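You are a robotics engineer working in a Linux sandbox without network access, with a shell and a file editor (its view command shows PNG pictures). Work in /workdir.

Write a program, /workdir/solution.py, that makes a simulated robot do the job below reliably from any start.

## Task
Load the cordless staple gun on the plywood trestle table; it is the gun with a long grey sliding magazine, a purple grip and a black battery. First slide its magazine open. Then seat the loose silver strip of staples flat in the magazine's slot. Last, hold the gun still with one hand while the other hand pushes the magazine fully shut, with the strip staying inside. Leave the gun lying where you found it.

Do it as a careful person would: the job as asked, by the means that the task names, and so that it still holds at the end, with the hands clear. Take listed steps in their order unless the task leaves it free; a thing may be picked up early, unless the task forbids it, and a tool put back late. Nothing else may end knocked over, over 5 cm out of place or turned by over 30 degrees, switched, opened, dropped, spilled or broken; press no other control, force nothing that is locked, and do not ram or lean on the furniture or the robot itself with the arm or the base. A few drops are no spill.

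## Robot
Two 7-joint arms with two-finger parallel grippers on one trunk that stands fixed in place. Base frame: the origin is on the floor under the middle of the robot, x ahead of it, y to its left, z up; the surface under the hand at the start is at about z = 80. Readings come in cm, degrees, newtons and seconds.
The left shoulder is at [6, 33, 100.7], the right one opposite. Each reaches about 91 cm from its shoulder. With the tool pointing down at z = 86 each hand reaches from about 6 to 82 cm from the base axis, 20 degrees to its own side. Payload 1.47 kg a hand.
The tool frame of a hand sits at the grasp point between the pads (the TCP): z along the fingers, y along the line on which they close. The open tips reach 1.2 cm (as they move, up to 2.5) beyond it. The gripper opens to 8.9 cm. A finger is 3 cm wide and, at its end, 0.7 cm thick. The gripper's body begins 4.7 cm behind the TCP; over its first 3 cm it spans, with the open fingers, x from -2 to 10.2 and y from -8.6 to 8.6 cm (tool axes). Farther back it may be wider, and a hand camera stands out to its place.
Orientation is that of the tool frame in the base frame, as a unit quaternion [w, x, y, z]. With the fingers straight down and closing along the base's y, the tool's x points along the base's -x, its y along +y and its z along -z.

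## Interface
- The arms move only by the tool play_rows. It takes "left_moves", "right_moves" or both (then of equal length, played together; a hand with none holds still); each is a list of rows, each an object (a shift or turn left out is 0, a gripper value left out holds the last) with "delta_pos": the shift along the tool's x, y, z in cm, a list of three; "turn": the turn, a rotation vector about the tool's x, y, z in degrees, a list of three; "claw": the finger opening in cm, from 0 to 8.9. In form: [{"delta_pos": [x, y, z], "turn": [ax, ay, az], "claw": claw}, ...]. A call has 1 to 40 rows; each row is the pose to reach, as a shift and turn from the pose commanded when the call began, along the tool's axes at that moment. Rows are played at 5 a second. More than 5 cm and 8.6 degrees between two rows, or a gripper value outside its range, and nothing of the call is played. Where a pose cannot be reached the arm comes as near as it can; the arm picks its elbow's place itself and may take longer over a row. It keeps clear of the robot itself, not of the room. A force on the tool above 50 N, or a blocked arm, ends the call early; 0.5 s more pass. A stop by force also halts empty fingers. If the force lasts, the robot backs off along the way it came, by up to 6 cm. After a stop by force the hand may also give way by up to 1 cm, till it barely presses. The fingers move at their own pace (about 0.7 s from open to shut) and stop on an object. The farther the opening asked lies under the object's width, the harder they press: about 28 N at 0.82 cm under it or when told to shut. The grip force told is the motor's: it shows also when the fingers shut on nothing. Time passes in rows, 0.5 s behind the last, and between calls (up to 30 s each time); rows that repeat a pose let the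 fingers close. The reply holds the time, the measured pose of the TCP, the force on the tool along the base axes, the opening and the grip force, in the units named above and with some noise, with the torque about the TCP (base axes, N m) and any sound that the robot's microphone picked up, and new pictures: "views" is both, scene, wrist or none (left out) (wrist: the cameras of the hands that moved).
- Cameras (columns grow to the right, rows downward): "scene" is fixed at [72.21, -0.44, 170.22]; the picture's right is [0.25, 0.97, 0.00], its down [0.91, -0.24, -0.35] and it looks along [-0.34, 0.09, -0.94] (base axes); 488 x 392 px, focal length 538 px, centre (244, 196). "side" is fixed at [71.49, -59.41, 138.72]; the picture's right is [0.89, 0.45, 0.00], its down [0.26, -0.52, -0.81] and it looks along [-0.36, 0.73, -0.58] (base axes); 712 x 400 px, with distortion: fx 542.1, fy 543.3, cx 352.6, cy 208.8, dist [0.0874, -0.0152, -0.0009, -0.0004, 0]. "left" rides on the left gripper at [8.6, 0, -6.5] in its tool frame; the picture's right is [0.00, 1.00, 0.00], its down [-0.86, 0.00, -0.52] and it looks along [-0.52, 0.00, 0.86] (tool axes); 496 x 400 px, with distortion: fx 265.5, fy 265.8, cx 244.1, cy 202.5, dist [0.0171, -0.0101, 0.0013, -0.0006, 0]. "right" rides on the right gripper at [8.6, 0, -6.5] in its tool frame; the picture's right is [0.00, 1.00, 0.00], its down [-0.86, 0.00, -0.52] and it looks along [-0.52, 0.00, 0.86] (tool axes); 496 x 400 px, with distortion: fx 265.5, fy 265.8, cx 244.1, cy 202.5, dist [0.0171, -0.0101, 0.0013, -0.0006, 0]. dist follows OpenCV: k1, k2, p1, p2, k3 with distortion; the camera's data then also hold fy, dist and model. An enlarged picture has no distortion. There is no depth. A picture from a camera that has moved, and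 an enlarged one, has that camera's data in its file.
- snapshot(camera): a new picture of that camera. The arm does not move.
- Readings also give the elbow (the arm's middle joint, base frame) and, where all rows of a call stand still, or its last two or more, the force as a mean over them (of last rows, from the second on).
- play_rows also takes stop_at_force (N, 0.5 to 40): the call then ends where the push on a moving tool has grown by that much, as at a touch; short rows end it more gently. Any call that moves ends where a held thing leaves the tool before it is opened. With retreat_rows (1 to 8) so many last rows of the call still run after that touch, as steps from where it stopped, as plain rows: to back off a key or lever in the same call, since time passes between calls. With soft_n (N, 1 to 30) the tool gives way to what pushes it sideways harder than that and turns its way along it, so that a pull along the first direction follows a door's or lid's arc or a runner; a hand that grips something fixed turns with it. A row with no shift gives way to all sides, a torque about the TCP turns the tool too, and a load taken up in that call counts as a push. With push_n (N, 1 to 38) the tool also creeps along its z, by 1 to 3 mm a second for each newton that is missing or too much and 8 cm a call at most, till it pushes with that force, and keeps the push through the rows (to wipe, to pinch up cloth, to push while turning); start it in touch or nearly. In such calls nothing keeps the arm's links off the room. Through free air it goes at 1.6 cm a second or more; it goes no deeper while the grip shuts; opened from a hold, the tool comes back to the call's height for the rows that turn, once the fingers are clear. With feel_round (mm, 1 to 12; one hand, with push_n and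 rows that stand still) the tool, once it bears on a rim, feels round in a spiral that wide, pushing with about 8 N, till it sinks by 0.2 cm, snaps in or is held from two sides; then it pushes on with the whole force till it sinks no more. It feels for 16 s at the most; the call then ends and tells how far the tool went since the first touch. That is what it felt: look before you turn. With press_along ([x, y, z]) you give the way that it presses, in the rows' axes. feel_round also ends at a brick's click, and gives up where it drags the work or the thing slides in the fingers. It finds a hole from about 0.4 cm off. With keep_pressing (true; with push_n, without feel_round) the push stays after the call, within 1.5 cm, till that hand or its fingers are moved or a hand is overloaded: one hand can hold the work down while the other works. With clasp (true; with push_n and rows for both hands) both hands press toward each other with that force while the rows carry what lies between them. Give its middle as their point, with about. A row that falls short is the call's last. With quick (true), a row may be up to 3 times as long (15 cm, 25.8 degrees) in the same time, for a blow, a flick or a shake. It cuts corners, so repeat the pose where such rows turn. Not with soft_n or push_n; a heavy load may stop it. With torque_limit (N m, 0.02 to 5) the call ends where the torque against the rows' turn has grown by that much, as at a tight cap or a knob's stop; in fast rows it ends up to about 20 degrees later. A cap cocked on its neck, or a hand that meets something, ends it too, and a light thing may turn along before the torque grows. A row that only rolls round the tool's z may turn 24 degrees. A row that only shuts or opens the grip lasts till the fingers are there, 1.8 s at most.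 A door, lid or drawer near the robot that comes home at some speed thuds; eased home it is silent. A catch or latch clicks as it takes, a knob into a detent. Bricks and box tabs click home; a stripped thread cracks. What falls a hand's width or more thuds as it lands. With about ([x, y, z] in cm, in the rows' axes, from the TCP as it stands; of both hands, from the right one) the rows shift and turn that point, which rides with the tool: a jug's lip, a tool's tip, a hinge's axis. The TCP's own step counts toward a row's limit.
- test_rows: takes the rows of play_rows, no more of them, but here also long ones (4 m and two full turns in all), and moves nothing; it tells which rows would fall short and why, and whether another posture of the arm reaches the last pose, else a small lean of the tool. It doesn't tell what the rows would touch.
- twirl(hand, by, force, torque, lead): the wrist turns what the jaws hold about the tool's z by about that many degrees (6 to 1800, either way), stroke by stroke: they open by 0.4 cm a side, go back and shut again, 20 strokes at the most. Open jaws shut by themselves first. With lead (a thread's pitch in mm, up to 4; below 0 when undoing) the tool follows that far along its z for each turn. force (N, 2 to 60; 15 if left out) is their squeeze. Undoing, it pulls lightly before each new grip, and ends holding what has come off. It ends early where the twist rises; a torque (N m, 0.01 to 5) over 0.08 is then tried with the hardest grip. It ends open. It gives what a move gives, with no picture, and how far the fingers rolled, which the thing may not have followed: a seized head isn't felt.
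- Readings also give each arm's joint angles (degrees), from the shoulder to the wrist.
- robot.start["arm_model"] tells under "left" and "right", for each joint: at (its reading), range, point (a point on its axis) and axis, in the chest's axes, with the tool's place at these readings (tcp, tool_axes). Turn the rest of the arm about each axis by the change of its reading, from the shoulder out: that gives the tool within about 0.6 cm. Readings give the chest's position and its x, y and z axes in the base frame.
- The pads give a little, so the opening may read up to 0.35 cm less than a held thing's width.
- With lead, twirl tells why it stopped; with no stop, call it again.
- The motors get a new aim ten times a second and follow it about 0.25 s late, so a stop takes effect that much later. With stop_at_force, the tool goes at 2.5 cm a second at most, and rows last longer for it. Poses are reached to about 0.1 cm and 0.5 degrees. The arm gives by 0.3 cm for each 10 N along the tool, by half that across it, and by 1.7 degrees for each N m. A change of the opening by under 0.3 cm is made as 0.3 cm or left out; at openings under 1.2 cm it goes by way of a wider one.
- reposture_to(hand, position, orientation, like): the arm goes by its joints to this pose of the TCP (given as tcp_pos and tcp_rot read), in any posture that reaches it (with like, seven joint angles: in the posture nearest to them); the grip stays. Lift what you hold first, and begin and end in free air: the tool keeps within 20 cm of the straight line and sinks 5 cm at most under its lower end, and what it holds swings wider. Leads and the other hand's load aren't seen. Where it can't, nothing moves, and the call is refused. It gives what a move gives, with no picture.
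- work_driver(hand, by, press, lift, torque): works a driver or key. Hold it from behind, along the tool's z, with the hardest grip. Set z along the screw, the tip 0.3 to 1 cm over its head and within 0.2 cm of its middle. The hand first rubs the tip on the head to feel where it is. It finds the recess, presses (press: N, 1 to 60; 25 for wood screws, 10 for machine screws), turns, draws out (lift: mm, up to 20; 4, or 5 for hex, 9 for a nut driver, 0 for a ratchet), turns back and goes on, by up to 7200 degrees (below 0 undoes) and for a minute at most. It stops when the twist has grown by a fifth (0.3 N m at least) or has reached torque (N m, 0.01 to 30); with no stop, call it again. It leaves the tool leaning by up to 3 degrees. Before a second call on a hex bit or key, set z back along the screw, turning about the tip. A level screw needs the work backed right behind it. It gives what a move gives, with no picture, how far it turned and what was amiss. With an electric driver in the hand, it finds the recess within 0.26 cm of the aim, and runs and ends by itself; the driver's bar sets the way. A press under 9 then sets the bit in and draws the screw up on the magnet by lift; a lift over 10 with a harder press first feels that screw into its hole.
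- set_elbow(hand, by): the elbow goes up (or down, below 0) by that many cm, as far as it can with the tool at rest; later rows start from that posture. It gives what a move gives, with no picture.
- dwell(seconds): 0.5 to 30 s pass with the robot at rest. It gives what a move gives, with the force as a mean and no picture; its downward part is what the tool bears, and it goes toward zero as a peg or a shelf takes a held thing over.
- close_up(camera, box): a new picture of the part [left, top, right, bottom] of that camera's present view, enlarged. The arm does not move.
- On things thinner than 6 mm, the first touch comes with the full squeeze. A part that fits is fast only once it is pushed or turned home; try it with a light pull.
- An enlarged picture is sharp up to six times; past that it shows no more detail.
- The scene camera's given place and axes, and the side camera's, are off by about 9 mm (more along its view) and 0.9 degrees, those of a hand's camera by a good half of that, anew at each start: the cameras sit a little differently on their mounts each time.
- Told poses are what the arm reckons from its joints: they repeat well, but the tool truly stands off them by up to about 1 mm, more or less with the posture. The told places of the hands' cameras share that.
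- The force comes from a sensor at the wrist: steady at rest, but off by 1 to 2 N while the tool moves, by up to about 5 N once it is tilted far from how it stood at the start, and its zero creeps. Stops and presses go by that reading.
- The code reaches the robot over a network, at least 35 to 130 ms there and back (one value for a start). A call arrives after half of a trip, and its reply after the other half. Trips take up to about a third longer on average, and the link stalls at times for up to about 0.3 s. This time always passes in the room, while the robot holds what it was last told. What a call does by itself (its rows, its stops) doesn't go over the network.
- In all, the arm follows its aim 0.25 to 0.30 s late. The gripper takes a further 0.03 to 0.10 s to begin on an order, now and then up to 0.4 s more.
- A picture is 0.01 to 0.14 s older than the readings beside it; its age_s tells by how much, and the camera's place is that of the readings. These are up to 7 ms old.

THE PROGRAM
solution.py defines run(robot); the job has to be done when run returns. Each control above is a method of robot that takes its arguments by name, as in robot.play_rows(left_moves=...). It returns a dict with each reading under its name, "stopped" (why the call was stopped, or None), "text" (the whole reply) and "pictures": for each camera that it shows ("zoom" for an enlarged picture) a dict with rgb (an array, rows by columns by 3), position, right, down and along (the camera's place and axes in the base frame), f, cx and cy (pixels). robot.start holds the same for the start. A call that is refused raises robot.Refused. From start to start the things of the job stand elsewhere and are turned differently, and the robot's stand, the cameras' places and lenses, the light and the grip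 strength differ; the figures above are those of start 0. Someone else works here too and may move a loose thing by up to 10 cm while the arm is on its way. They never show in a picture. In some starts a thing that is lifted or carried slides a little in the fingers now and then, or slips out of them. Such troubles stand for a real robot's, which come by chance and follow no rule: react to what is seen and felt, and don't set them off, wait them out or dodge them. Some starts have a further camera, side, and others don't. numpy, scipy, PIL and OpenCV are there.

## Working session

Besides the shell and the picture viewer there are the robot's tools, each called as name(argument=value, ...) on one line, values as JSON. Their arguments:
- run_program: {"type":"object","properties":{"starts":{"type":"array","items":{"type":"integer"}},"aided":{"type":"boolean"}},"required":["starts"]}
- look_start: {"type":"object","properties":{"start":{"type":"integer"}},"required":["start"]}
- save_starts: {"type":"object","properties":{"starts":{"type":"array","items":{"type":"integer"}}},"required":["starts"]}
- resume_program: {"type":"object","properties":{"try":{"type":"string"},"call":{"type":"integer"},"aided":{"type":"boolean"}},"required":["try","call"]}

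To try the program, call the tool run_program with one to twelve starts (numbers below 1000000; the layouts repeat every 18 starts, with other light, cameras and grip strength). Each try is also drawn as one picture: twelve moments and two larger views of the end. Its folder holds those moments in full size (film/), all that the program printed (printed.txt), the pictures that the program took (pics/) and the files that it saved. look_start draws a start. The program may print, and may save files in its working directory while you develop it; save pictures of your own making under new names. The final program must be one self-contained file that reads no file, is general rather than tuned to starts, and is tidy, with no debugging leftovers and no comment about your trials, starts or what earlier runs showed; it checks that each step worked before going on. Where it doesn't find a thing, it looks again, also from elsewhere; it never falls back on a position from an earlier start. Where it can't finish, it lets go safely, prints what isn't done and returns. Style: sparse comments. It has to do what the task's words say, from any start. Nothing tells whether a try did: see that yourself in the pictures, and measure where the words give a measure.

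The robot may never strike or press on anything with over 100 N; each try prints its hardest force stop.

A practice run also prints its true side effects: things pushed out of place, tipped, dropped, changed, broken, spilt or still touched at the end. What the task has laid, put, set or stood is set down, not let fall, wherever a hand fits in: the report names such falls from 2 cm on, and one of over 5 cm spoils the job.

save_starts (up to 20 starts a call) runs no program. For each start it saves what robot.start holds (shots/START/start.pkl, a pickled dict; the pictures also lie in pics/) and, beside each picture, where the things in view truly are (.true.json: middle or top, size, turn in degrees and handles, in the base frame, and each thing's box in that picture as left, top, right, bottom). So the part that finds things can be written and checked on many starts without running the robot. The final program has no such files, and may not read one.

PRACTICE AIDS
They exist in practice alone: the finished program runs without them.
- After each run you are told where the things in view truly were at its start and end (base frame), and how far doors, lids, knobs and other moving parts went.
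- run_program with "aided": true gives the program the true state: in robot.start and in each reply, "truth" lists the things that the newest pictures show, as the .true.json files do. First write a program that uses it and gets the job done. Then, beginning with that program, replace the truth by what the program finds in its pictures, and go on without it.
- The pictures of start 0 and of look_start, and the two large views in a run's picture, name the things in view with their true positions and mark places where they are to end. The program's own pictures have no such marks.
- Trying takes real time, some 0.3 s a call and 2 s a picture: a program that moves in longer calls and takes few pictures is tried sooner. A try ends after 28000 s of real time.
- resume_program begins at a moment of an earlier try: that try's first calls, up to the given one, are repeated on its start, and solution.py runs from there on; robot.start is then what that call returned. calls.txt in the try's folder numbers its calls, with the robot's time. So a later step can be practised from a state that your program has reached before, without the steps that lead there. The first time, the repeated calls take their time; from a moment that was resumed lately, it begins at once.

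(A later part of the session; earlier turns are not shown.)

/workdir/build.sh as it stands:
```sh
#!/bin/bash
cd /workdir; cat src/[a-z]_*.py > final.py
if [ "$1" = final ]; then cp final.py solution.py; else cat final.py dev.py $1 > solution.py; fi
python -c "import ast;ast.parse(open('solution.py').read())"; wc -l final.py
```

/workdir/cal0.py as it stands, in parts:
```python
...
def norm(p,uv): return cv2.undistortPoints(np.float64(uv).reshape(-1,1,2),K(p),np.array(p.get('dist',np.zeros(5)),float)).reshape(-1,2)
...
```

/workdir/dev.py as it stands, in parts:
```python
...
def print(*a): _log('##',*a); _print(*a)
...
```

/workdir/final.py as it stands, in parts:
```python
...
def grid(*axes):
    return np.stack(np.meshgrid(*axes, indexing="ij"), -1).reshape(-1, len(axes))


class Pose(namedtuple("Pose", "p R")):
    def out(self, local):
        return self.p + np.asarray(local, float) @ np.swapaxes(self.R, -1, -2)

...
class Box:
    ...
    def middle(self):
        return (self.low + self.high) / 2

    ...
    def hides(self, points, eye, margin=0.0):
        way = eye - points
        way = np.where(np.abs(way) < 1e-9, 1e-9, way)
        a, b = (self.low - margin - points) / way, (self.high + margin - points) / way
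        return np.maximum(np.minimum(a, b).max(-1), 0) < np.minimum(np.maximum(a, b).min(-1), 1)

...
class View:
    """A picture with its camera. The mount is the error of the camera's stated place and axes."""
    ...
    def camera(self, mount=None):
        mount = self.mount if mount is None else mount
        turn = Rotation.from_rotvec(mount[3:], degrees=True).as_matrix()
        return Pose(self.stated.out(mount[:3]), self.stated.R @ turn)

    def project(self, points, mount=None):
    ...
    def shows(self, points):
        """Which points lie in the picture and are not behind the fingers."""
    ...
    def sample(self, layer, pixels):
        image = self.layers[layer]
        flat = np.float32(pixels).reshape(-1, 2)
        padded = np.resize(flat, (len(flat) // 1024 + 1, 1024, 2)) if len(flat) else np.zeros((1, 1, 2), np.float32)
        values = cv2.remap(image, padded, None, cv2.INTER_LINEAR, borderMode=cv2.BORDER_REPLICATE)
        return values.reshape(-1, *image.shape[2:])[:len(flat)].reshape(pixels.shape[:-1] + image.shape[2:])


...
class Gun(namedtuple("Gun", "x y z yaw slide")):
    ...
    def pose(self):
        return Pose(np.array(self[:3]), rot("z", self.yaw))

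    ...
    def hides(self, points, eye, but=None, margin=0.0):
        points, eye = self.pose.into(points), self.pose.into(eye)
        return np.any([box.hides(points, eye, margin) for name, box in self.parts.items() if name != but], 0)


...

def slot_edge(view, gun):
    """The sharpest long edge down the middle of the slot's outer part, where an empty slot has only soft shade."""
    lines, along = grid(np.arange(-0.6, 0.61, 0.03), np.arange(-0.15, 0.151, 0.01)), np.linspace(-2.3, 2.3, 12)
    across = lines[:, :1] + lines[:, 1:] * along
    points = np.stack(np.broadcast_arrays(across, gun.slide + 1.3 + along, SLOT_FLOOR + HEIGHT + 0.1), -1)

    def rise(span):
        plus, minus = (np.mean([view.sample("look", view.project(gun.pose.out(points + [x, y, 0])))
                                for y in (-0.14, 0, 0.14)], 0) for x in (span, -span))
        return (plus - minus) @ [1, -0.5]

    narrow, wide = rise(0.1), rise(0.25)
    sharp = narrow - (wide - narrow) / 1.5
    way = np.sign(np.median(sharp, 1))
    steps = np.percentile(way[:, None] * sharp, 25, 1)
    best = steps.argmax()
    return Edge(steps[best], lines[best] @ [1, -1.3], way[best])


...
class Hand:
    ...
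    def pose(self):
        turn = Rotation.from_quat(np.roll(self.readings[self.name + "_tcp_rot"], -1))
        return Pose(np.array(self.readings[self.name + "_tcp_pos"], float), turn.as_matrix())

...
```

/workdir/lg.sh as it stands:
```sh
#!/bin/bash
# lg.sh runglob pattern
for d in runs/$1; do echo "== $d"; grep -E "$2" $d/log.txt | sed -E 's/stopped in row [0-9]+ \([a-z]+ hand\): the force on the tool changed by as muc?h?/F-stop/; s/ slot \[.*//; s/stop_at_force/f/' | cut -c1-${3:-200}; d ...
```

run_program(starts=[26,30,31,32,33,34,35], aided=true)

```text
start 26: the program ran to its end; ended at 140 s after 83 calls; force stops 0; side effects: none; picture: runs/028_start26/film.png
truly, at the start (base frame, cm): staple gun magazine middle [47.9, -15.7, 83.3], slid to 0.0 (shut 0.0, open 11.0); staple strip middle [41.7, 9.0, 80.4], turned 46.0 degrees; staple gun magazine top [47.9, -17.5, 82.5], turned 90.0 degrees; staple gun middle [42.2, -19.6, 82.6], turned -180.0 degrees; staple gun trigger middle [39.0, -22.0, 82.2], slid to -0.0 (shut 0.0, open 0.7); stapler safety nose middle [51.3, -28.2, 82.6], slid to -0.0 (shut 0.0, open 0.8); staple gun battery release catch middle [36.1, -5.6, 85.2], turned to -0.0 degrees (shut 0.0, open 10.0); staple gun battery middle [36.1, -6.6, 82.6], turned -180.0 degrees; seam roller wheel middle [35.0, 23.0, 81.9], turned to 0.0 degrees (shut 0.0, open 360.0); blue underlay piece middle [62.0, -19.0, 81.9], turned 90.0 degrees; plywood subfloor panel middle [62.0, -19.0, 80.9], turned 90.0 degrees; blistered cork panel middle [50.0, 35.0, 80.7], turned 90.0 degrees; seam roller middle [32.9, 36.3, 81.5], turned 90.0 degrees
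truly, at the end (base frame, cm): staple gun magazine middle [47.9, -15.9, 83.3], slid to 0.0 (shut 0.0, open 11.0); staple strip middle [47.9, -17.8, 83.1], turned 89.0 degrees; staple gun magazine top [47.9, -17.6, 82.5], turned 90.0 degrees; staple gun middle [42.1, -19.8, 82.6], turned 180.0 degrees; staple gun trigger middle [39.0, -22.1, 82.2], slid to -0.0 (shut 0.0, open 0.7); staple gun battery release catch middle [36.1, -5.7, 85.2], turned to -0.0 degrees (shut 0.0, open 10.0); staple gun battery middle [36.1, -6.7, 82.6], turned 180.0 degrees; stapler safety nose middle [51.2, -28.4, 82.6], slid to -0.0 (shut 0.0, open 0.8); blue underlay piece middle [62.0, -19.0, 81.9], turned 90.0 degrees; plywood subfloor panel middle [62.0, -19.0, 80.9], turned 90.0 degrees; damp pine board middle [78.0, -17.0, 80.9], turned 90.0 degrees
truly, parts that move: staple gun magazine slides from 0 (shut) to 110 (open) mm: 0 at the start, 0 to 110 on the way, 0 at the end; staple gun trigger slides from 0 (shut) to 7 (open) mm: -0 at the start, -0 to -0 on the way, -0 at the end; stapler safety nose slides from 0 (shut) to 8 (open) mm: -0 at the start, -0 to -0 on the way, -0 at the end; staple gun battery release catch turns from 0 (shut) to 10 (open) degrees: -0 at the start, -0 to -0 on the way, -0 at the end; seam roller wheel turns from 0 (shut) to 360 (open) degrees: 0 at the start, 0 to 0 on the way, 0 at the end
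The gun is loaded and shut.

start 30: the program ran to its end; ended at 217 s after 132 calls; force stops 0; side effects: none; picture: runs/028_start30/film.png
truly, at the start (base frame, cm): staple gun magazine middle [47.9, -10.7, 83.3], slid to 0.0 (shut 0.0, open 11.0); staple strip middle [43.4, 9.6, 80.4], turned 164.0 degrees; staple gun magazine top [47.9, -12.5, 82.5], turned 90.0 degrees; staple gun middle [42.2, -14.6, 82.6], turned -180.0 degrees; staple gun trigger middle [39.0, -17.0, 82.2], slid to -0.0 (shut 0.0, open 0.7); staple gun battery release catch middle [36.1, -0.6, 85.2], turned to -0.0 degrees (shut 0.0, open 10.0); stapler safety nose middle [51.3, -23.2, 82.6], slid to -0.0 (shut 0.0, open 0.8); seam roller wheel middle [35.0, 28.0, 81.9], turned to 0.0 degrees (shut 0.0, open 360.0); staple gun battery middle [36.1, -1.6, 82.6], turned -180.0 degrees; blue underlay piece middle [62.0, -14.0, 81.9], turned 90.0 degrees; plywood subfloor panel middle [62.0, -14.0, 80.9], turned 90.0 degrees; blistered cork panel middle [50.0, 40.0, 80.7], turned 90.0 degrees; seam roller middle [32.9, 41.3, 81.5], turned 90.0 degrees; bare baseboard piece middle [67.9, 35.0, 80.6], turned 90.0 degrees
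truly, at the end (base frame, cm): staple gun magazine middle [47.6, -10.6, 83.3], slid to 0.0 (shut 0.0, open 11.0); staple strip middle [47.7, -12.5, 83.1], turned 91.0 degrees; staple gun magazine top [47.7, -12.4, 82.5], turned 91.0 degrees; staple gun middle [41.9, -14.6, 82.6], turned -179.0 degrees; staple gun trigger middle [38.8, -17.0, 82.2], slid to -0.0 (shut 0.0, open 0.7); staple gun battery release catch middle [35.7, -0.6, 85.2], turned to -0.0 degrees (shut 0.0, open 10.0); staple gun battery middle [35.7, -1.6, 82.6], turned -179.0 degrees; stapler safety nose middle [51.2, -23.1, 82.6], slid to -0.0 (shut 0.0, open 0.8); blue underlay piece middle [62.0, -14.0, 81.9], turned 90.0 degrees; plywood subfloor panel middle [62.0, -14.0, 80.9], turned 90.0 degrees; damp pine board middle [78.0, -12.0, 80.9], turned 90.0 degrees
truly, parts that move: staple gun magazine slides from 0 (shut) to 110 (open) mm: 0 at the start, 0 to 110 on the way, 0 at the end; staple gun trigger slides from 0 (shut) to 7 (open) mm: -0 at the start, -0 to -0 on the way, -0 at the end; staple gun battery release catch turns from 0 (shut) to 10 (open) degrees: -0 at the start, -0 to -0 on the way, -0 at the end; stapler safety nose slides from 0 (shut) to 8 (open) mm: -0 at the start, -0 to -0 on the way, -0 at the end; seam roller wheel turns from 0 (shut) to 360 (open) degrees: 0 at the start, 0 to 0 on the way, 0 at the end
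Setback: the strip is no longer where it was
Setback: the strip slipped out of the fingers
Setback: the strip slipped out of the fingers
The gun is loaded and shut.

start 31: the program ran to its end; ended at 338 s after 193 calls; force stops 0; side effects: none; picture: runs/028_start31/film.png
truly, at the start (base frame, cm): staple gun magazine middle [57.9, -5.7, 83.3], slid to 0.0 (shut 0.0, open 11.0); staple strip middle [61.3, 12.8, 80.4], turned -178.0 degrees; staple gun magazine top [57.9, -7.5, 82.5], turned 90.0 degrees; staple gun middle [52.1, -9.7, 82.6], turned 180.0 degrees; staple gun battery release catch middle [46.1, 4.4, 85.2], turned to -0.0 degrees (shut 0.0, open 10.0); seam roller wheel middle [45.0, 33.0, 81.9], turned to 0.0 degrees (shut 0.0, open 360.0); staple gun battery middle [46.1, 3.4, 82.6], turned 180.0 degrees; staple gun trigger middle [49.0, -12.0, 82.2], slid to -0.0 (shut 0.0, open 0.7); stapler safety nose middle [61.2, -18.3, 82.6], slid to -0.0 (shut 0.0, open 0.8); seam roller middle [42.9, 46.3, 81.5], turned 90.0 degrees; blistered cork panel middle [60.0, 45.0, 80.7], turned 90.0 degrees
truly, at the end (base frame, cm): staple gun magazine middle [57.5, -5.5, 83.3], slid to 0.0 (shut 0.0, open 11.0); staple strip middle [57.5, -7.4, 83.1], turned 92.0 degrees; staple gun magazine top [57.5, -7.3, 82.5], turned 92.0 degrees; staple gun middle [51.9, -9.6, 82.6], turned -178.0 degrees; staple gun trigger middle [48.8, -12.1, 82.2], slid to -0.0 (shut 0.0, open 0.7); staple gun battery release catch middle [45.3, 4.3, 85.2], turned to -0.0 degrees (shut 0.0, open 10.0); staple gun battery middle [45.4, 3.3, 82.6], turned -178.0 degrees; stapler safety nose middle [61.2, -17.9, 82.6], slid to -0.0 (shut 0.0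, open 0.8); blue underlay piece middle [72.0, -9.0, 81.9], turned 90.0 degrees; plywood subfloor panel middle [72.0, -9.0, 80.9], turned 90.0 degrees; damp pine board middle [88.0, -7.0, 80.9], turned 90.0 degrees
truly, parts that move: staple gun magazine slides from 0 (shut) to 110 (open) mm: 0 at the start, 0 to 110 on the way, 0 at the end; staple gun battery release catch turns from 0 (shut) to 10 (open) degrees: -0 at the start, -0 to -0 on the way, -0 at the end; seam roller wheel turns from 0 (shut) to 360 (open) degrees: 0 at the start, 0 to 0 on the way, 0 at the end; staple gun trigger slides from 0 (shut) to 7 (open) mm: -0 at the start, -0 to -0 on the way, -0 at the end; stapler safety nose slides from 0 (shut) to 8 (open) mm: -0 at the start, -0 to -0 on the way, -0 at the end
Setback: the strip is no longer where it was
Setback: the strip was not found
The gun is loaded and shut.

start 32: the program ran to its end; ended at 145 s after 81 calls; force stops 0; side effects: none; picture: runs/028_start32/film.png
truly, at the start (base frame, cm): staple gun magazine middle [52.9, -5.7, 83.3], slid to 0.0 (shut 0.0, open 11.0); staple strip middle [54.1, 26.0, 80.4], turned -15.0 degrees; staple gun magazine top [52.9, -7.5, 82.5], turned 90.0 degrees; staple gun middle [47.1, -9.7, 82.6], turned 180.0 degrees; staple gun trigger middle [44.0, -12.0, 82.2], slid to -0.0 (shut 0.0, open 0.7); stapler safety nose middle [56.2, -18.3, 82.6], slid to -0.0 (shut 0.0, open 0.8); staple gun battery release catch middle [41.1, 4.4, 85.2], turned to -0.0 degrees (shut 0.0, open 10.0); seam roller wheel middle [40.0, 33.0, 81.9], turned to 0.0 degrees (shut 0.0, open 360.0); staple gun battery middle [41.1, 3.4, 82.6], turned 180.0 degrees; blue underlay piece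 middle [67.0, -9.0, 81.9], turned 90.0 degrees; plywood subfloor panel middle [67.0, -9.0, 80.9], turned 90.0 degrees; seam roller middle [37.9, 46.3, 81.5], turned 90.0 degrees; blistered cork panel middle [55.0, 45.0, 80.7], turned 90.0 degrees
truly, at the end (base frame, cm): staple gun magazine middle [52.7, -5.6, 83.3], slid to 0.0 (shut 0.0, open 11.0); staple strip middle [52.8, -7.4, 83.1], turned -89.0 degrees; staple gun magazine top [52.7, -7.4, 82.5], turned 91.0 degrees; staple gun middle [47.0, -9.6, 82.6], turned -179.0 degrees; staple gun trigger middle [43.9, -12.0, 82.2], slid to -0.0 (shut 0.0, open 0.7); staple gun battery release catch middle [40.8, 4.4, 85.2], turned to -0.0 degrees (shut 0.0, open 10.0); staple gun battery middle [40.8, 3.4, 82.6], turned -179.0 degrees; stapler safety nose middle [56.2, -18.1, 82.6], slid to -0.0 (shut 0.0, open 0.8); blue underlay piece middle [67.0, -9.0, 81.9], turned 90.0 degrees; plywood subfloor panel middle [67.0, -9.0, 80.9], turned 90.0 degrees; damp pine board middle [83.0, -7.0, 80.9], turned 90.0 degrees
truly, parts that move: staple gun magazine slides from 0 (shut) to 110 (open) mm: 0 at the start, 0 to 110 on the way, 0 at the end; staple gun trigger slides from 0 (shut) to 7 (open) mm: -0 at the start, -0 to -0 on the way, -0 at the end; stapler safety nose slides from 0 (shut) to 8 (open) mm: -0 at the start, -0 to -0 on the way, -0 at the end; staple gun battery release catch turns from 0 (shut) to 10 (open) degrees: -0 at the start, -0 to -0 on the way, -0 at the end; seam roller wheel turns from 0 (shut) to 360 (open) degrees: 0 at the start, 0 to 0 on the way, 0 at the end
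The gun is loaded and shut.

start 33: the program ran to its end; ended at 133 s after 79 calls; force stops 0; side effects: none; picture: runs/028_start33/film.png
truly, at the start (base frame, cm): staple gun magazine middle [57.9, -10.7, 83.3], slid to 0.0 (shut 0.0, open 11.0); staple strip middle [43.2, 5.8, 80.4], turned -36.0 degrees; staple gun magazine top [57.9, -12.5, 82.5], turned 90.0 degrees; staple gun middle [52.2, -14.6, 82.6], turned -180.0 degrees; seam roller wheel middle [45.0, 28.0, 81.9], turned to 0.0 degrees (shut 0.0, open 360.0); staple gun battery release catch middle [46.1, -0.6, 85.2], turned to -0.0 degrees (shut 0.0, open 10.0); staple gun trigger middle [49.0, -17.0, 82.2], slid to -0.0 (shut 0.0, open 0.7); staple gun battery middle [46.1, -1.6, 82.6], turned -180.0 degrees; stapler safety nose middle [61.3, -23.2, 82.6], slid to -0.0 (shut 0.0, open 0.8); seam roller middle [42.9, 41.3, 81.5], turned 90.0 degrees; blistered cork panel middle [60.0, 40.0, 80.7], turned 90.0 degrees; blue underlay piece middle [72.0, -14.0, 81.9], turned 90.0 degrees; plywood subfloor panel middle [72.0, -14.0, 80.9], turned 90.0 degrees
truly, at the end (base frame, cm): staple gun magazine middle [57.9, -10.8, 83.3], slid to 0.0 (shut 0.0, open 11.0); staple strip middle [57.9, -12.7, 83.1], turned -91.0 degrees; staple gun magazine top [57.9, -12.6, 82.5], turned 90.0 degrees; staple gun middle [52.1, -14.7, 82.6], turned 180.0 degrees; staple gun trigger middle [49.0, -17.0, 82.2], slid to -0.0 (shut 0.0, open 0.7); staple gun battery release catch middle [46.2, -0.6, 85.2], turned to -0.0 degrees (shut 0.0, open 10.0); staple gun battery middle [46.2, -1.6, 82.6], turned 180.0 degrees; stapler safety nose middle [61.2, -23.3, 82.6], slid to -0.0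 (shut 0.0, open 0.8); blue underlay piece middle [72.0, -14.0, 81.9], turned 90.0 degrees; plywood subfloor panel middle [72.0, -14.0, 80.9], turned 90.0 degrees; damp pine board middle [88.0, -12.0, 80.9], turned 90.0 degrees
truly, parts that move: staple gun magazine slides from 0 (shut) to 110 (open) mm: 0 at the start, 0 to 110 on the way, 0 at the end; seam roller wheel turns from 0 (shut) to 360 (open) degrees: 0 at the start, 0 to 0 on the way, 0 at the end; staple gun battery release catch turns from 0 (shut) to 10 (open) degrees: -0 at the start, -0 to -0 on the way, -0 at the end; staple gun trigger slides from 0 (shut) to 7 (open) mm: -0 at the start, -0 to -0 on the way, -0 at the end; stapler safety nose slides from 0 (shut) to 8 (open) mm: -0 at the start, -0 to -0 on the way, -0 at the end
The gun is loaded and shut.

start 34: the program ran to its end; ended at 158 s after 92 calls; force stops 0; side effects: none; picture: runs/028_start34/film.png
truly, at the start (base frame, cm): staple gun magazine middle [52.9, -10.7, 83.3], slid to 0.0 (shut 0.0, open 11.0); staple strip middle [47.9, 14.1, 80.4], turned -166.0 degrees; staple gun magazine top [52.9, -12.5, 82.5], turned 90.0 degrees; staple gun middle [47.1, -14.7, 82.6], turned 180.0 degrees; staple gun battery release catch middle [41.1, -0.6, 85.2], turned to -0.0 degrees (shut 0.0, open 10.0); staple gun trigger middle [44.0, -17.0, 82.2], slid to -0.0 (shut 0.0, open 0.7); staple gun battery middle [41.1, -1.6, 82.6], turned 180.0 degrees; seam roller wheel middle [40.0, 28.0, 81.9], turned to 0.0 degrees (shut 0.0, open 360.0); stapler safety nose middle [56.2, -23.3, 82.6], slid to -0.0 (shut 0.0, open 0.8); blue underlay piece middle [67.0, -14.0, 81.9], turned 90.0 degrees; plywood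 subfloor panel middle [67.0, -14.0, 80.9], turned 90.0 degrees; seam roller middle [37.9, 41.3, 81.5], turned 90.0 degrees; blistered cork panel middle [55.0, 40.0, 80.7], turned 90.0 degrees
truly, at the end (base frame, cm): staple gun magazine middle [52.7, -10.6, 83.3], slid to 0.0 (shut 0.0, open 11.0); staple strip middle [52.8, -12.4, 83.1], turned 91.0 degrees; staple gun magazine top [52.8, -12.3, 82.5], turned 91.0 degrees; staple gun middle [47.0, -14.5, 82.6], turned -179.0 degrees; staple gun trigger middle [43.9, -16.9, 82.2], slid to -0.0 (shut 0.0, open 0.7); staple gun battery release catch middle [40.8, -0.5, 85.2], turned to -0.0 degrees (shut 0.0, open 10.0); staple gun battery middle [40.8, -1.5, 82.6], turned -179.0 degrees; stapler safety nose middle [56.2, -23.0, 82.6], slid to -0.0 (shut 0.0, open 0.8); blue underlay piece middle [67.0, -14.0, 81.9], turned 90.0 degrees; plywood subfloor panel middle [67.0, -14.0, 80.9], turned 90.0 degrees; damp pine board middle [83.0, -12.0, 80.9], turned 90.0 degrees
truly, parts that move: staple gun magazine slides from 0 (shut) to 110 (open) mm: 0 at the start, 0 to 110 on the way, 0 at the end; staple gun battery release catch turns from 0 (shut) to 10 (open) degrees: -0 at the start, -0 to -0 on the way, -0 at the end; staple gun trigger slides from 0 (shut) to 7 (open) mm: -0 at the start, -0 to -0 on the way, -0 at the end; seam roller wheel turns from 0 (shut) to 360 (open) degrees: 0 at the start, 0 to 0 on the way, 0 at the end; stapler safety nose slides from 0 (shut) to 8 (open) mm: -0 at the start, -0 to -0 on the way, -0 at the end
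Setback: the strip is no longer where it was
The gun is loaded and shut.

start 35: the program ran to its end; ended at 147 s after 85 calls; force stops 0; side effects: none; picture: runs/028_start35/film.png
truly, at the start (base frame, cm): staple gun magazine middle [52.9, -5.7, 83.3], slid to 0.0 (shut 0.0, open 11.0); staple strip middle [52.2, 23.1, 80.4], turned 31.0 degrees; staple gun magazine top [52.9, -7.5, 82.5], turned 90.0 degrees; staple gun middle [47.1, -9.7, 82.6], turned 180.0 degrees; staple gun battery release catch middle [41.1, 4.4, 85.2], turned to -0.0 degrees (shut 0.0, open 10.0); staple gun battery middle [41.1, 3.4, 82.6], turned 180.0 degrees; seam roller wheel middle [40.0, 33.0, 81.9], turned to 0.0 degrees (shut 0.0, open 360.0); staple gun trigger middle [44.0, -12.0, 82.2], slid to -0.0 (shut 0.0, open 0.7); stapler safety nose middle [56.2, -18.3, 82.6], slid to -0.0 (shut 0.0, open 0.8); blistered cork panel middle [55.0, 45.0, 80.7], turned 90.0 degrees; seam roller middle [37.9, 46.3, 81.5], turned 90.0 degrees; blue underlay piece middle [67.0, -9.0, 81.9], turned 90.0 degrees; plywood subfloor panel middle [67.0, -9.0, 80.9], turned 90.0 degrees; bare baseboard piece middle [72.9, 40.0, 80.6], turned 90.0 degrees
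truly, at the end (base frame, cm): staple gun magazine middle [52.8, -5.7, 83.3], slid to 0.0 (shut 0.0, open 11.0); staple strip middle [52.8, -7.5, 83.1], turned 91.0 degrees; staple gun magazine top [52.8, -7.5, 82.5], turned 91.0 degrees; staple gun middle [47.1, -9.7, 82.6], turned -179.0 degrees; staple gun trigger middle [44.0, -12.1, 82.2], slid to -0.0 (shut 0.0, open 0.7); staple gun battery release catch middle [40.9, 4.3, 85.2], turned to -0.0 degrees (shut 0.0, open 10.0); staple gun battery middle [40.9, 3.3, 82.6], turned -179.0 degrees; stapler safety nose middle [56.3, -18.2, 82.6], slid to -0.0 (shut 0.0, open 0.8); blue underlay piece middle [67.0, -9.0, 81.9], turned 90.0 degrees; plywood subfloor panel middle [67.0, -9.0, 80.9], turned 90.0 degrees; damp pine board middle [83.0, -7.0, 80.9], turned 90.0 degrees
truly, parts that move: staple gun magazine slides from 0 (shut) to 110 (open) mm: 0 at the start, 0 to 110 on the way, 0 at the end; staple gun battery release catch turns from 0 (shut) to 10 (open) degrees: -0 at the start, -0 to -0 on the way, -0 at the end; seam roller wheel turns from 0 (shut) to 360 (open) degrees: 0 at the start, 0 to 0 on the way, 0 at the end; staple gun trigger slides from 0 (shut) to 7 (open) mm: -0 at the start, -0 to -0 on the way, -0 at the end; stapler safety nose slides from 0 (shut) to 8 (open) mm: -0 at the start, -0 to -0 on the way, -0 at the end
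The gun is loaded and shut.
```

```bash
cd /workdir && ./lg.sh '028_start3[01]' '##|unwind|left the tool|pick_strip|hover_over|uncover|out of reach|thud|feel_slot|seat' 230 | sed -E "s/\['left hand out of reach, approached as far as the arm can: row [0-9]+/OOR/"; ./lg.sh '028*' 'out of reach' 230| sed -E "s/F \[.*left hand out of reach, approached as far as the arm can: row [0-9]+/OOR/" | head -30
```

```text
== runs/028_start30
t2.6 unwind [  83  -21  -50  118  -16   77 -141] [  47  -14  -20  118   -5   75 -151]
t13.6 left {} [47.06, -14.17, 103.15] F [0.1, 0.1, -0.1] gap 8.89 None OOR (row 5: the arm is stretched; short by 3.3 cm and 4.0 degrees)'] 
t61.2 hover_over (P[43.33, 9.57, 80.36]y164p0.0, (163.73, 0.20, 3.00, 2.78)) T strip ([43.4, 9.6, 80.4], 164.0, 0)
## Setback: the strip is no longer where it was
t81.3 hover_over (P[44.87, 19.33, 80.36]y163p0.0, (162.77, 0.20, 3.00, 9.25)) T strip ([44.9, 19.4, 80.4], 163.0, 0)
t92.9 pick_strip P[0.18, 0.0, 2.55]y180p-12.0 T strip ([44.9, 19.4, 80.4], 163.0, 0)
t96.0 left {} [48.38, 15.6, 85.3] F [-0.7, 0.0, -0.1] gap 0.0 stopped in row 9 (left hand): the held thing left the tool; the comman [] T strip ([47.5, 16.5, 80.4], 139.0, 0)
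## Setback: the strip slipped out of the fingers
t110.2 hover_over (P[47.47, 16.48, 80.36]y140p0.0, (139.64, 0.20, 3.00, 6.99)) T strip ([47.5, 16.5, 80.4], 139.0, 0)
t121.7 pick_strip P[0.28, -0.0, 2.54]y180p-12.0 T strip ([47.5, 16.5, 80.4], 140.0, 0)
t124.1 left {} [49.78, 14.36, 85.24] F [-0.4, 0.1, -0.4] gap 0.0 stopped in row 7 (left hand): the held thing left the tool; the comman [] T strip ([48.8, 15.2, 80.4], 125.0, 0)
## Setback: the strip slipped out of the fingers
t138.7 hover_over (P[48.78, 15.08, 80.36]y125p0.0, (124.90, 0.20, 3.00, 6.41)) T strip ([48.8, 15.2, 80.4], 125.0, 0)
t150.8 pick_strip P[0.21, -0.0, 2.51]y180p-12.0 T strip ([48.7, 15.1, 80.4], 126.0, 0)
t160.8 seat_strip None T strip ([47.5, -1.3, 83.1], 91.0, 0)
t178.9 feel_slot 0.72 T strip ([47.5, -1.3, 83.1], 91.0, 0)
## The gun is loaded and shut.
== runs/028_start31
t10.7 left {} [55.49, -5.79, 103.52] F [0.0, 0.1, 0.0] gap 8.88 None OOR (row 3: the arm is stretched; short by 1.1 cm and 1.0 degrees)'] 
t62.9 hover_over (P[61.26, 12.88, 80.4]y2p0.0, (2.38, 0.20, 3.00, 1.35)) T strip ([61.3, 12.8, 80.4], -178.0, 0)
## Setback: the strip is no longer where it was
t100.5 unwind [ 97 -30 -75 105 -11  76 -66] [ 21  -4 -17 105  19  77 -89]
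t112.3 unwind [-28  10  59 123 -22  44  48] [  5   6  25 123 -13  42  42]
t112.3 hover_over None T strip ([52.4, 9.5, 80.4], -177.0, 0)
t114.7 hover_over None T strip ([52.4, 9.5, 80.4], -177.0, 0)
t127.2 unwind [ 16   2  40 104 -25  62  67] [ 40   2  16 104 -24  62  66]
t129.4 left {} [62.19, -0.52, 108.53] F [-0.4, 0.4, 0.3] gap 8.83 None OOR (row 6: the arm is stretched; short by 0.3 cm and 0.0 degrees)'] 
t144.7 left {} [45.15, -24.67, 107.53] F [-0.6, 0.2, -0.1] gap 8.83 None OOR (row 16: the arm is stretched; short by 2.8 cm and 0.0 degrees)'] 
t149.1 unwind [ 53  56  44  23 -56  99  66] [ 69  50 -23  31   1  90  56]
## Setback: the strip was not found
t161.5 unwind [ 77 -30 -41 130 -20  50   1] [ 27 -22   1 130  10  48 -21]
t202.3 hover_over (P[52.44, 9.49, 80.4]y2p0.0, (182.35, 0.20, 3.00, 1.42)) T strip ([52.4, 9.5, 80.4], -177.0, 0)
t213.4 pick_strip P[0.14, -0.0, 2.53]y180p-12.0 T strip ([52.4, 9.4, 80.4], -177.0, 0)
t224.4 uncover_strip None T strip ([62.5, 3.8, 80.4], 92.0, 0)
t263.0 hover_over (P[62.42, 3.84, 80.4]y92p0.0, (91.83, 0.20, 3.00, 0.52)) T strip ([62.5, 3.8, 80.4], 92.0, 0)
t274.8 pick_strip P[0.2, -0.0, 2.53]y180p-12.0 T strip ([62.4, 3.9, 80.4], 91.0, 1)
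t283.3 seat_strip None T strip ([57.1, 3.9, 83.1], 92.0, 0)
t300.7 feel_slot 0.71 T strip ([57.1, 3.9, 83.1], 92.0, 0)
## The gun is loaded and shut.
== runs/028_start26
t10.2 left {} [45.16, -16.65, 103.32] OOR (row 4: the arm is stretched; short by 2.6 cm and 3.0 degrees)'] 
== runs/028_start30
t13.6 left {} [47.06, -14.17, 103.15] OOR (row 5: the arm is stretched; short by 3.3 cm and 4.0 degrees)'] 
== runs/028_start31
t10.7 left {} [55.49, -5.79, 103.52] OOR (row 3: the arm is stretched; short by 1.1 cm and 1.0 degrees)'] 
t129.4 left {} [62.19, -0.52, 108.53] OOR (row 6: the arm is stretched; short by 0.3 cm and 0.0 degrees)'] 
t144.7 left {} [45.15, -24.67, 107.53] OOR (row 16: the arm is stretched; short by 2.8 cm and 0.0 degrees)'] 
== runs/028_start32
t14.2 left {} [51.85, -8.47, 103.36] OOR (row 4: the arm is stretched; short by 0.4 cm and 1.0 degrees)'] 
== runs/028_start33
t10.5 left {} [53.92, -9.21, 103.73] OOR (row 3: the arm is stretched; short by 3.3 cm and 4.0 degrees)'] 
== runs/028_start34
t10.6 left {} [50.64, -11.38, 103.34] OOR (row 4: the arm is stretched; short by 3.1 cm and 4.0 degrees)'] 
== runs/028_start35
t13.1 left {} [52.38, -8.43, 103.24] OOR (row 4: the arm is stretched; short by 1.1 cm and 1.0 degrees)'] 
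```

```bash
cd /workdir && grep -E 'spot_strips|hover_over' runs/028_start31/log.txt | sed -E 's/p0.0//g; s/, 80.4\]/]/g' | cut -c1-130 | sed -n 3,22p; python - <<'E'
import pickle
D=pickle.load(open('/workdir/runs/028_start31/data.pkl','rb'))
print([(i,d['name'].split('/')[0]) for i,d in enumerate(D)][8:32])
E
cat pk.py
```

```text
t62.9 hover_over (P[61.26, 12.88]y2, (2.38, 0.20, 3.00, 1.35)) T strip ([61.3, 12.8], -178.0, 0) slot [57.6, 3.7, 82.5] 11.0
t82.4 spot_strips ((P[51.25, 9.49]y3, 0.47), (P[57.93, 33.19]y3, 0.00), (P[61.35, 32.94]y180, 0.00)) 
t87.4 spot_strips ((P[51.17, 9.46]y4, 0.45), (P[54.52, 9.55]y176, 0.05), (P[55.35, -6.63, 80.55]y90, 0.00)) 
t90.5 spot_strips ((P[52.36, 9.5]y1, 0.58), (P[54.99, 9.49]y175, 0.36), (P[42.16, 38.29]y50, 0.05)) 
t95.5 spot_strips ((P[52.34, 9.47]y1, 0.54), (P[33.02, 18.86]y0, 0.06), (P[71.44, 2.96, 80.55]y1, 0.00)) 
t103.8 spot_strips ((P[52.22, 9.47]y3, 0.96), (P[49.82, 9.47]y178, 0.70), (P[26.25, 21.66]y170, 0.52)) 
t112.3 spot_strips ((P[52.44, 9.5]y4, 0.53), (P[51.32, 9.42]y3, 0.43), (P[54.86, 9.7]y6, 0.25)) 
t112.3 hover_over None T strip ([52.4, 9.5], -177.0, 0) slot [57.6, 3.7, 82.5] 11.0
t114.7 spot_strips ((P[52.42, 9.48]y4, 0.51), (P[51.44, 9.41]y3, 0.38), (P[59.45, 10.17]y1, 0.18)) 
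t114.7 hover_over None T strip ([52.4, 9.5], -177.0, 0) slot [57.6, 3.7, 82.5] 11.0
t119.0 spot_strips ((P[52.44, 9.91]y4, 0.49), (P[51.31, 9.47]y4, 0.48), (P[54.64, 2.97, 80.55]y87, 0.15)) 
t123.2 spot_strips ((P[52.31, 9.52]y2, 0.63), (P[33.83, 0.78]y175, 0.52), (P[66.14, -17.02]y103, 0.00)) 
t129.4 spot_strips ((P[50.71, 9.55]y-0, 0.44), (P[70.83, -22.13]y-3, 0.24), (P[70.81, 3.48, 80.55]y2, 0.00)) 
t134.4 spot_strips ((P[52.46, 9.5]y3, 0.60), (P[28.11, 11.77, 80.55]y0, 0.10), (P[61.21, 9.91]y-1, 0.04)) 
t139.2 spot_strips ((P[52.4, 9.51]y1, 0.91), (P[36.01, 23.23]y100, 0.43), (P[33.69, 27.35]y147, 0.14)) 
t144.7 spot_strips ((P[36.73, -17.19]y85, 0.54), (P[61.11, -42.87]y90, 0.00), (P[59.82, -25.26, 80.55]y1, 0.00)) 
t152.3 spot_strips ((P[52.4, 9.55]y3, 0.54), (P[38.08, 34.58]y94, 0.31), (P[55.12, 4.68]y89, 0.00)) 
t157.3 spot_strips ((P[52.38, 9.5]y2, 0.53), (P[32.91, 10.54]y173, 0.47), (P[32.71, 10.9]y-0, 0.11)) 
t197.2 spot_strips ((P[52.41, 9.55]y3, 0.85), (P[50.49, 9.48]y-180, 0.43), (P[58.03, 33.15]y2, 0.00)) 
t202.3 spot_strips ((P[52.44, 9.49]y2, 0.79), (P[55.07, 9.74]y10, 0.16), (P[52.36, 10.14]y3, 0.03)) 
[(8, 'strip_searches'), (9, 'hover_over'), (10, 'confirm_strip'), (11, 'check_gun'), (12, 'look_into_slot'), (13, 'strip_searches'), (14, 'strip_searches'), (15, 'strip_searches'), (16, 'strip_searches'), (17, 'strip_searches'), (18, 'hover_over'), (19, 'hover_over'), (20, 'strip_searches'), (21, 'strip_searches'), (22, 'strip_searches'), (23, 'strip_searches'), (24, 'strip_searches'), (25, 'strip_searches'), (26, 'strip_searches'), (27, 'strip_searches'), (28, 'check_gun'), (29, 'look_into_slot'), (30, 'hold_gun'), (31, 'hold_gun')]
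import pickle,sys,cv2,numpy as np
# pk.py out cols  run:namepattern:index[:x0,y0,x1,y1,scale] ...
ims=[]
for a in sys.argv[3:]:
    p=a.split(':'); D=[d for d in pickle.load(open(f'runs/{p[0]}/data.pkl','rb')) if d['name'].startswith(p[1])]
    im=np.ascontiguousarray(D[int(p[2])]['rgb'][...,::-1])
    if len(p)>3:
        x0,y0,x1,y1,s=map(int,p[3].split(',')); im=cv2.resize(im[y0:y1,x0:x1],None,fx=s,fy=s,interpolation=cv2.INTER_CUBIC)
    cv2.putText(im,a.split(':')[0][4:]+' '+p[2],(5,15),0,.5,(0,0,255),1); ims.append(im)
n=int(sys.argv[2]); H=max(i.shape[0] for i in ims); W=max(i.shape[1] for i in ims)
ims=[cv2.copyMakeBorder(i,0,H-i.shape[0],0,W-i.shape[1],0) for i in ims]
while len(ims)%n: ims.append(ims[0]*0)
cv2.imwrite(sys.argv[1],np.vstack([np.hstack(ims[i:i+n]) for i in range(0,len(ims),n)]))
```

```bash
cd /workdir && python pk.py v1.png 3 028_start31::13 028_start31::15 028_start31::17 028_start31::18 028_start31::19 028_start31::24
```

```text
(no output)
```

View /workdir/v1.png

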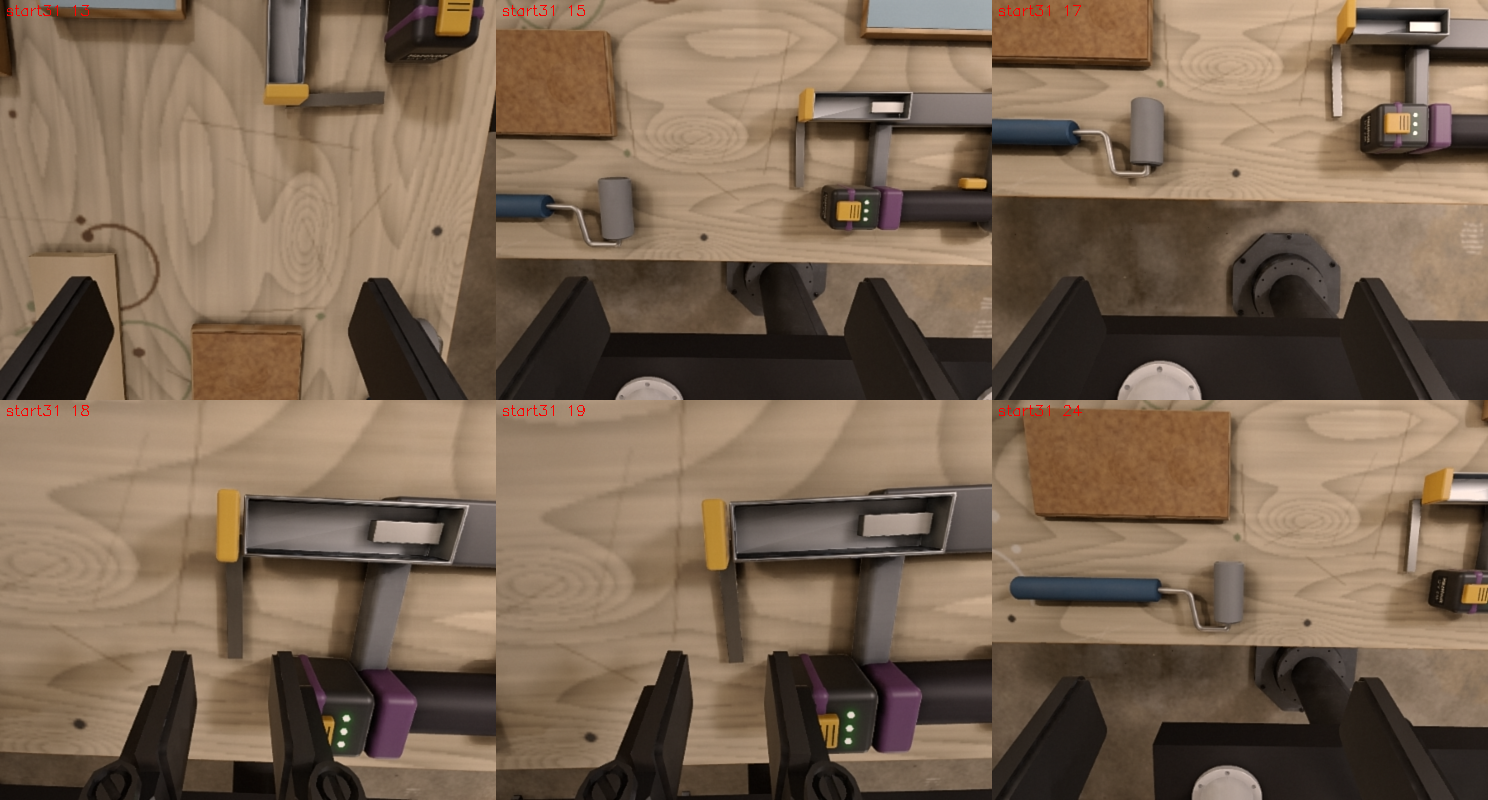

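```bash
cd /workdir && python - <<'E'
s=open('src/c_strip.py').read()
s=s.replace('''def slot_edge(''','''def spot_clutter(view, gun, middle, radius):
    """Places (x, y) where something broader than the strip, and not the gun, covers the table."""
    steps = np.arange(-radius, radius, 0.5)
    plane = (np.r_[middle[:2], gun.z + 2] + grid(steps, steps, [0])).reshape(len(steps), len(steps), 3)
    covered = (view.shows(plane) & ~gun.hides(plane, view.camera().p, margin=0.6)
               & (view.sample("is_wood", view.project(plane)) < 0.5))
    return plane[cv2.erode(np.uint8(covered), np.ones((5, 5))) > 0][:, :2]


def slot_edge(''')
open('src/c_strip.py','w').write(s)
E
./build.sh; cat > t_cl.py <<'E'
import pickle,glob,sys
from final import *
def mk(d): return View(d,d['mount'],Pose(*d['tool']),d['gap'])
ims=[]
for f in sys.argv[1:]:
    d=[d for d in pickle.load(open(f'runs/{f}/data.pkl','rb')) if d['name'].startswith('strip_searches')][0]
    v=mk(d); g=Gun(*d['gun']); c=spot_clutter(v,g,g.pose.out([-3,25,0]),24)
    im=np.ascontiguousarray(d['rgb'][...,::-1])
    for p in v.project(np.c_[c,np.full(len(c),g.z+2)]): cv2.circle(im,(int(p[0]),int(p[1])),1,(0,0,255),-1)
    for p in v.project(g.pose.out(grid([5.2],np.linspace(6.5,15.5,10),[2]))): cv2.circle(im,(int(p[0]),int(p[1])),2,(0,255,0),-1)
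    ims.append(im); print(f,len(c), np.min(np.linalg.norm(c[:,None]-g.pose.out(grid([5.2],np.linspace(6.5,15.5,10),[2]))[:,:2],axis=-1)).round(1))
cv2.imwrite('v1.png',np.vstack([np.hstack(ims[i:i+3]) for i in (0,3)]))
E
python t_cl.py 025_start24 025_start25 024_start21 028_start33 025_start29 024_start18
```

```text
1014 final.py
025_start24 796 3.1
025_start25 611 4.7
024_start21 694 4.6
028_start33 653 4.3
025_start29 679 3.1
024_start18 624 4.6
```

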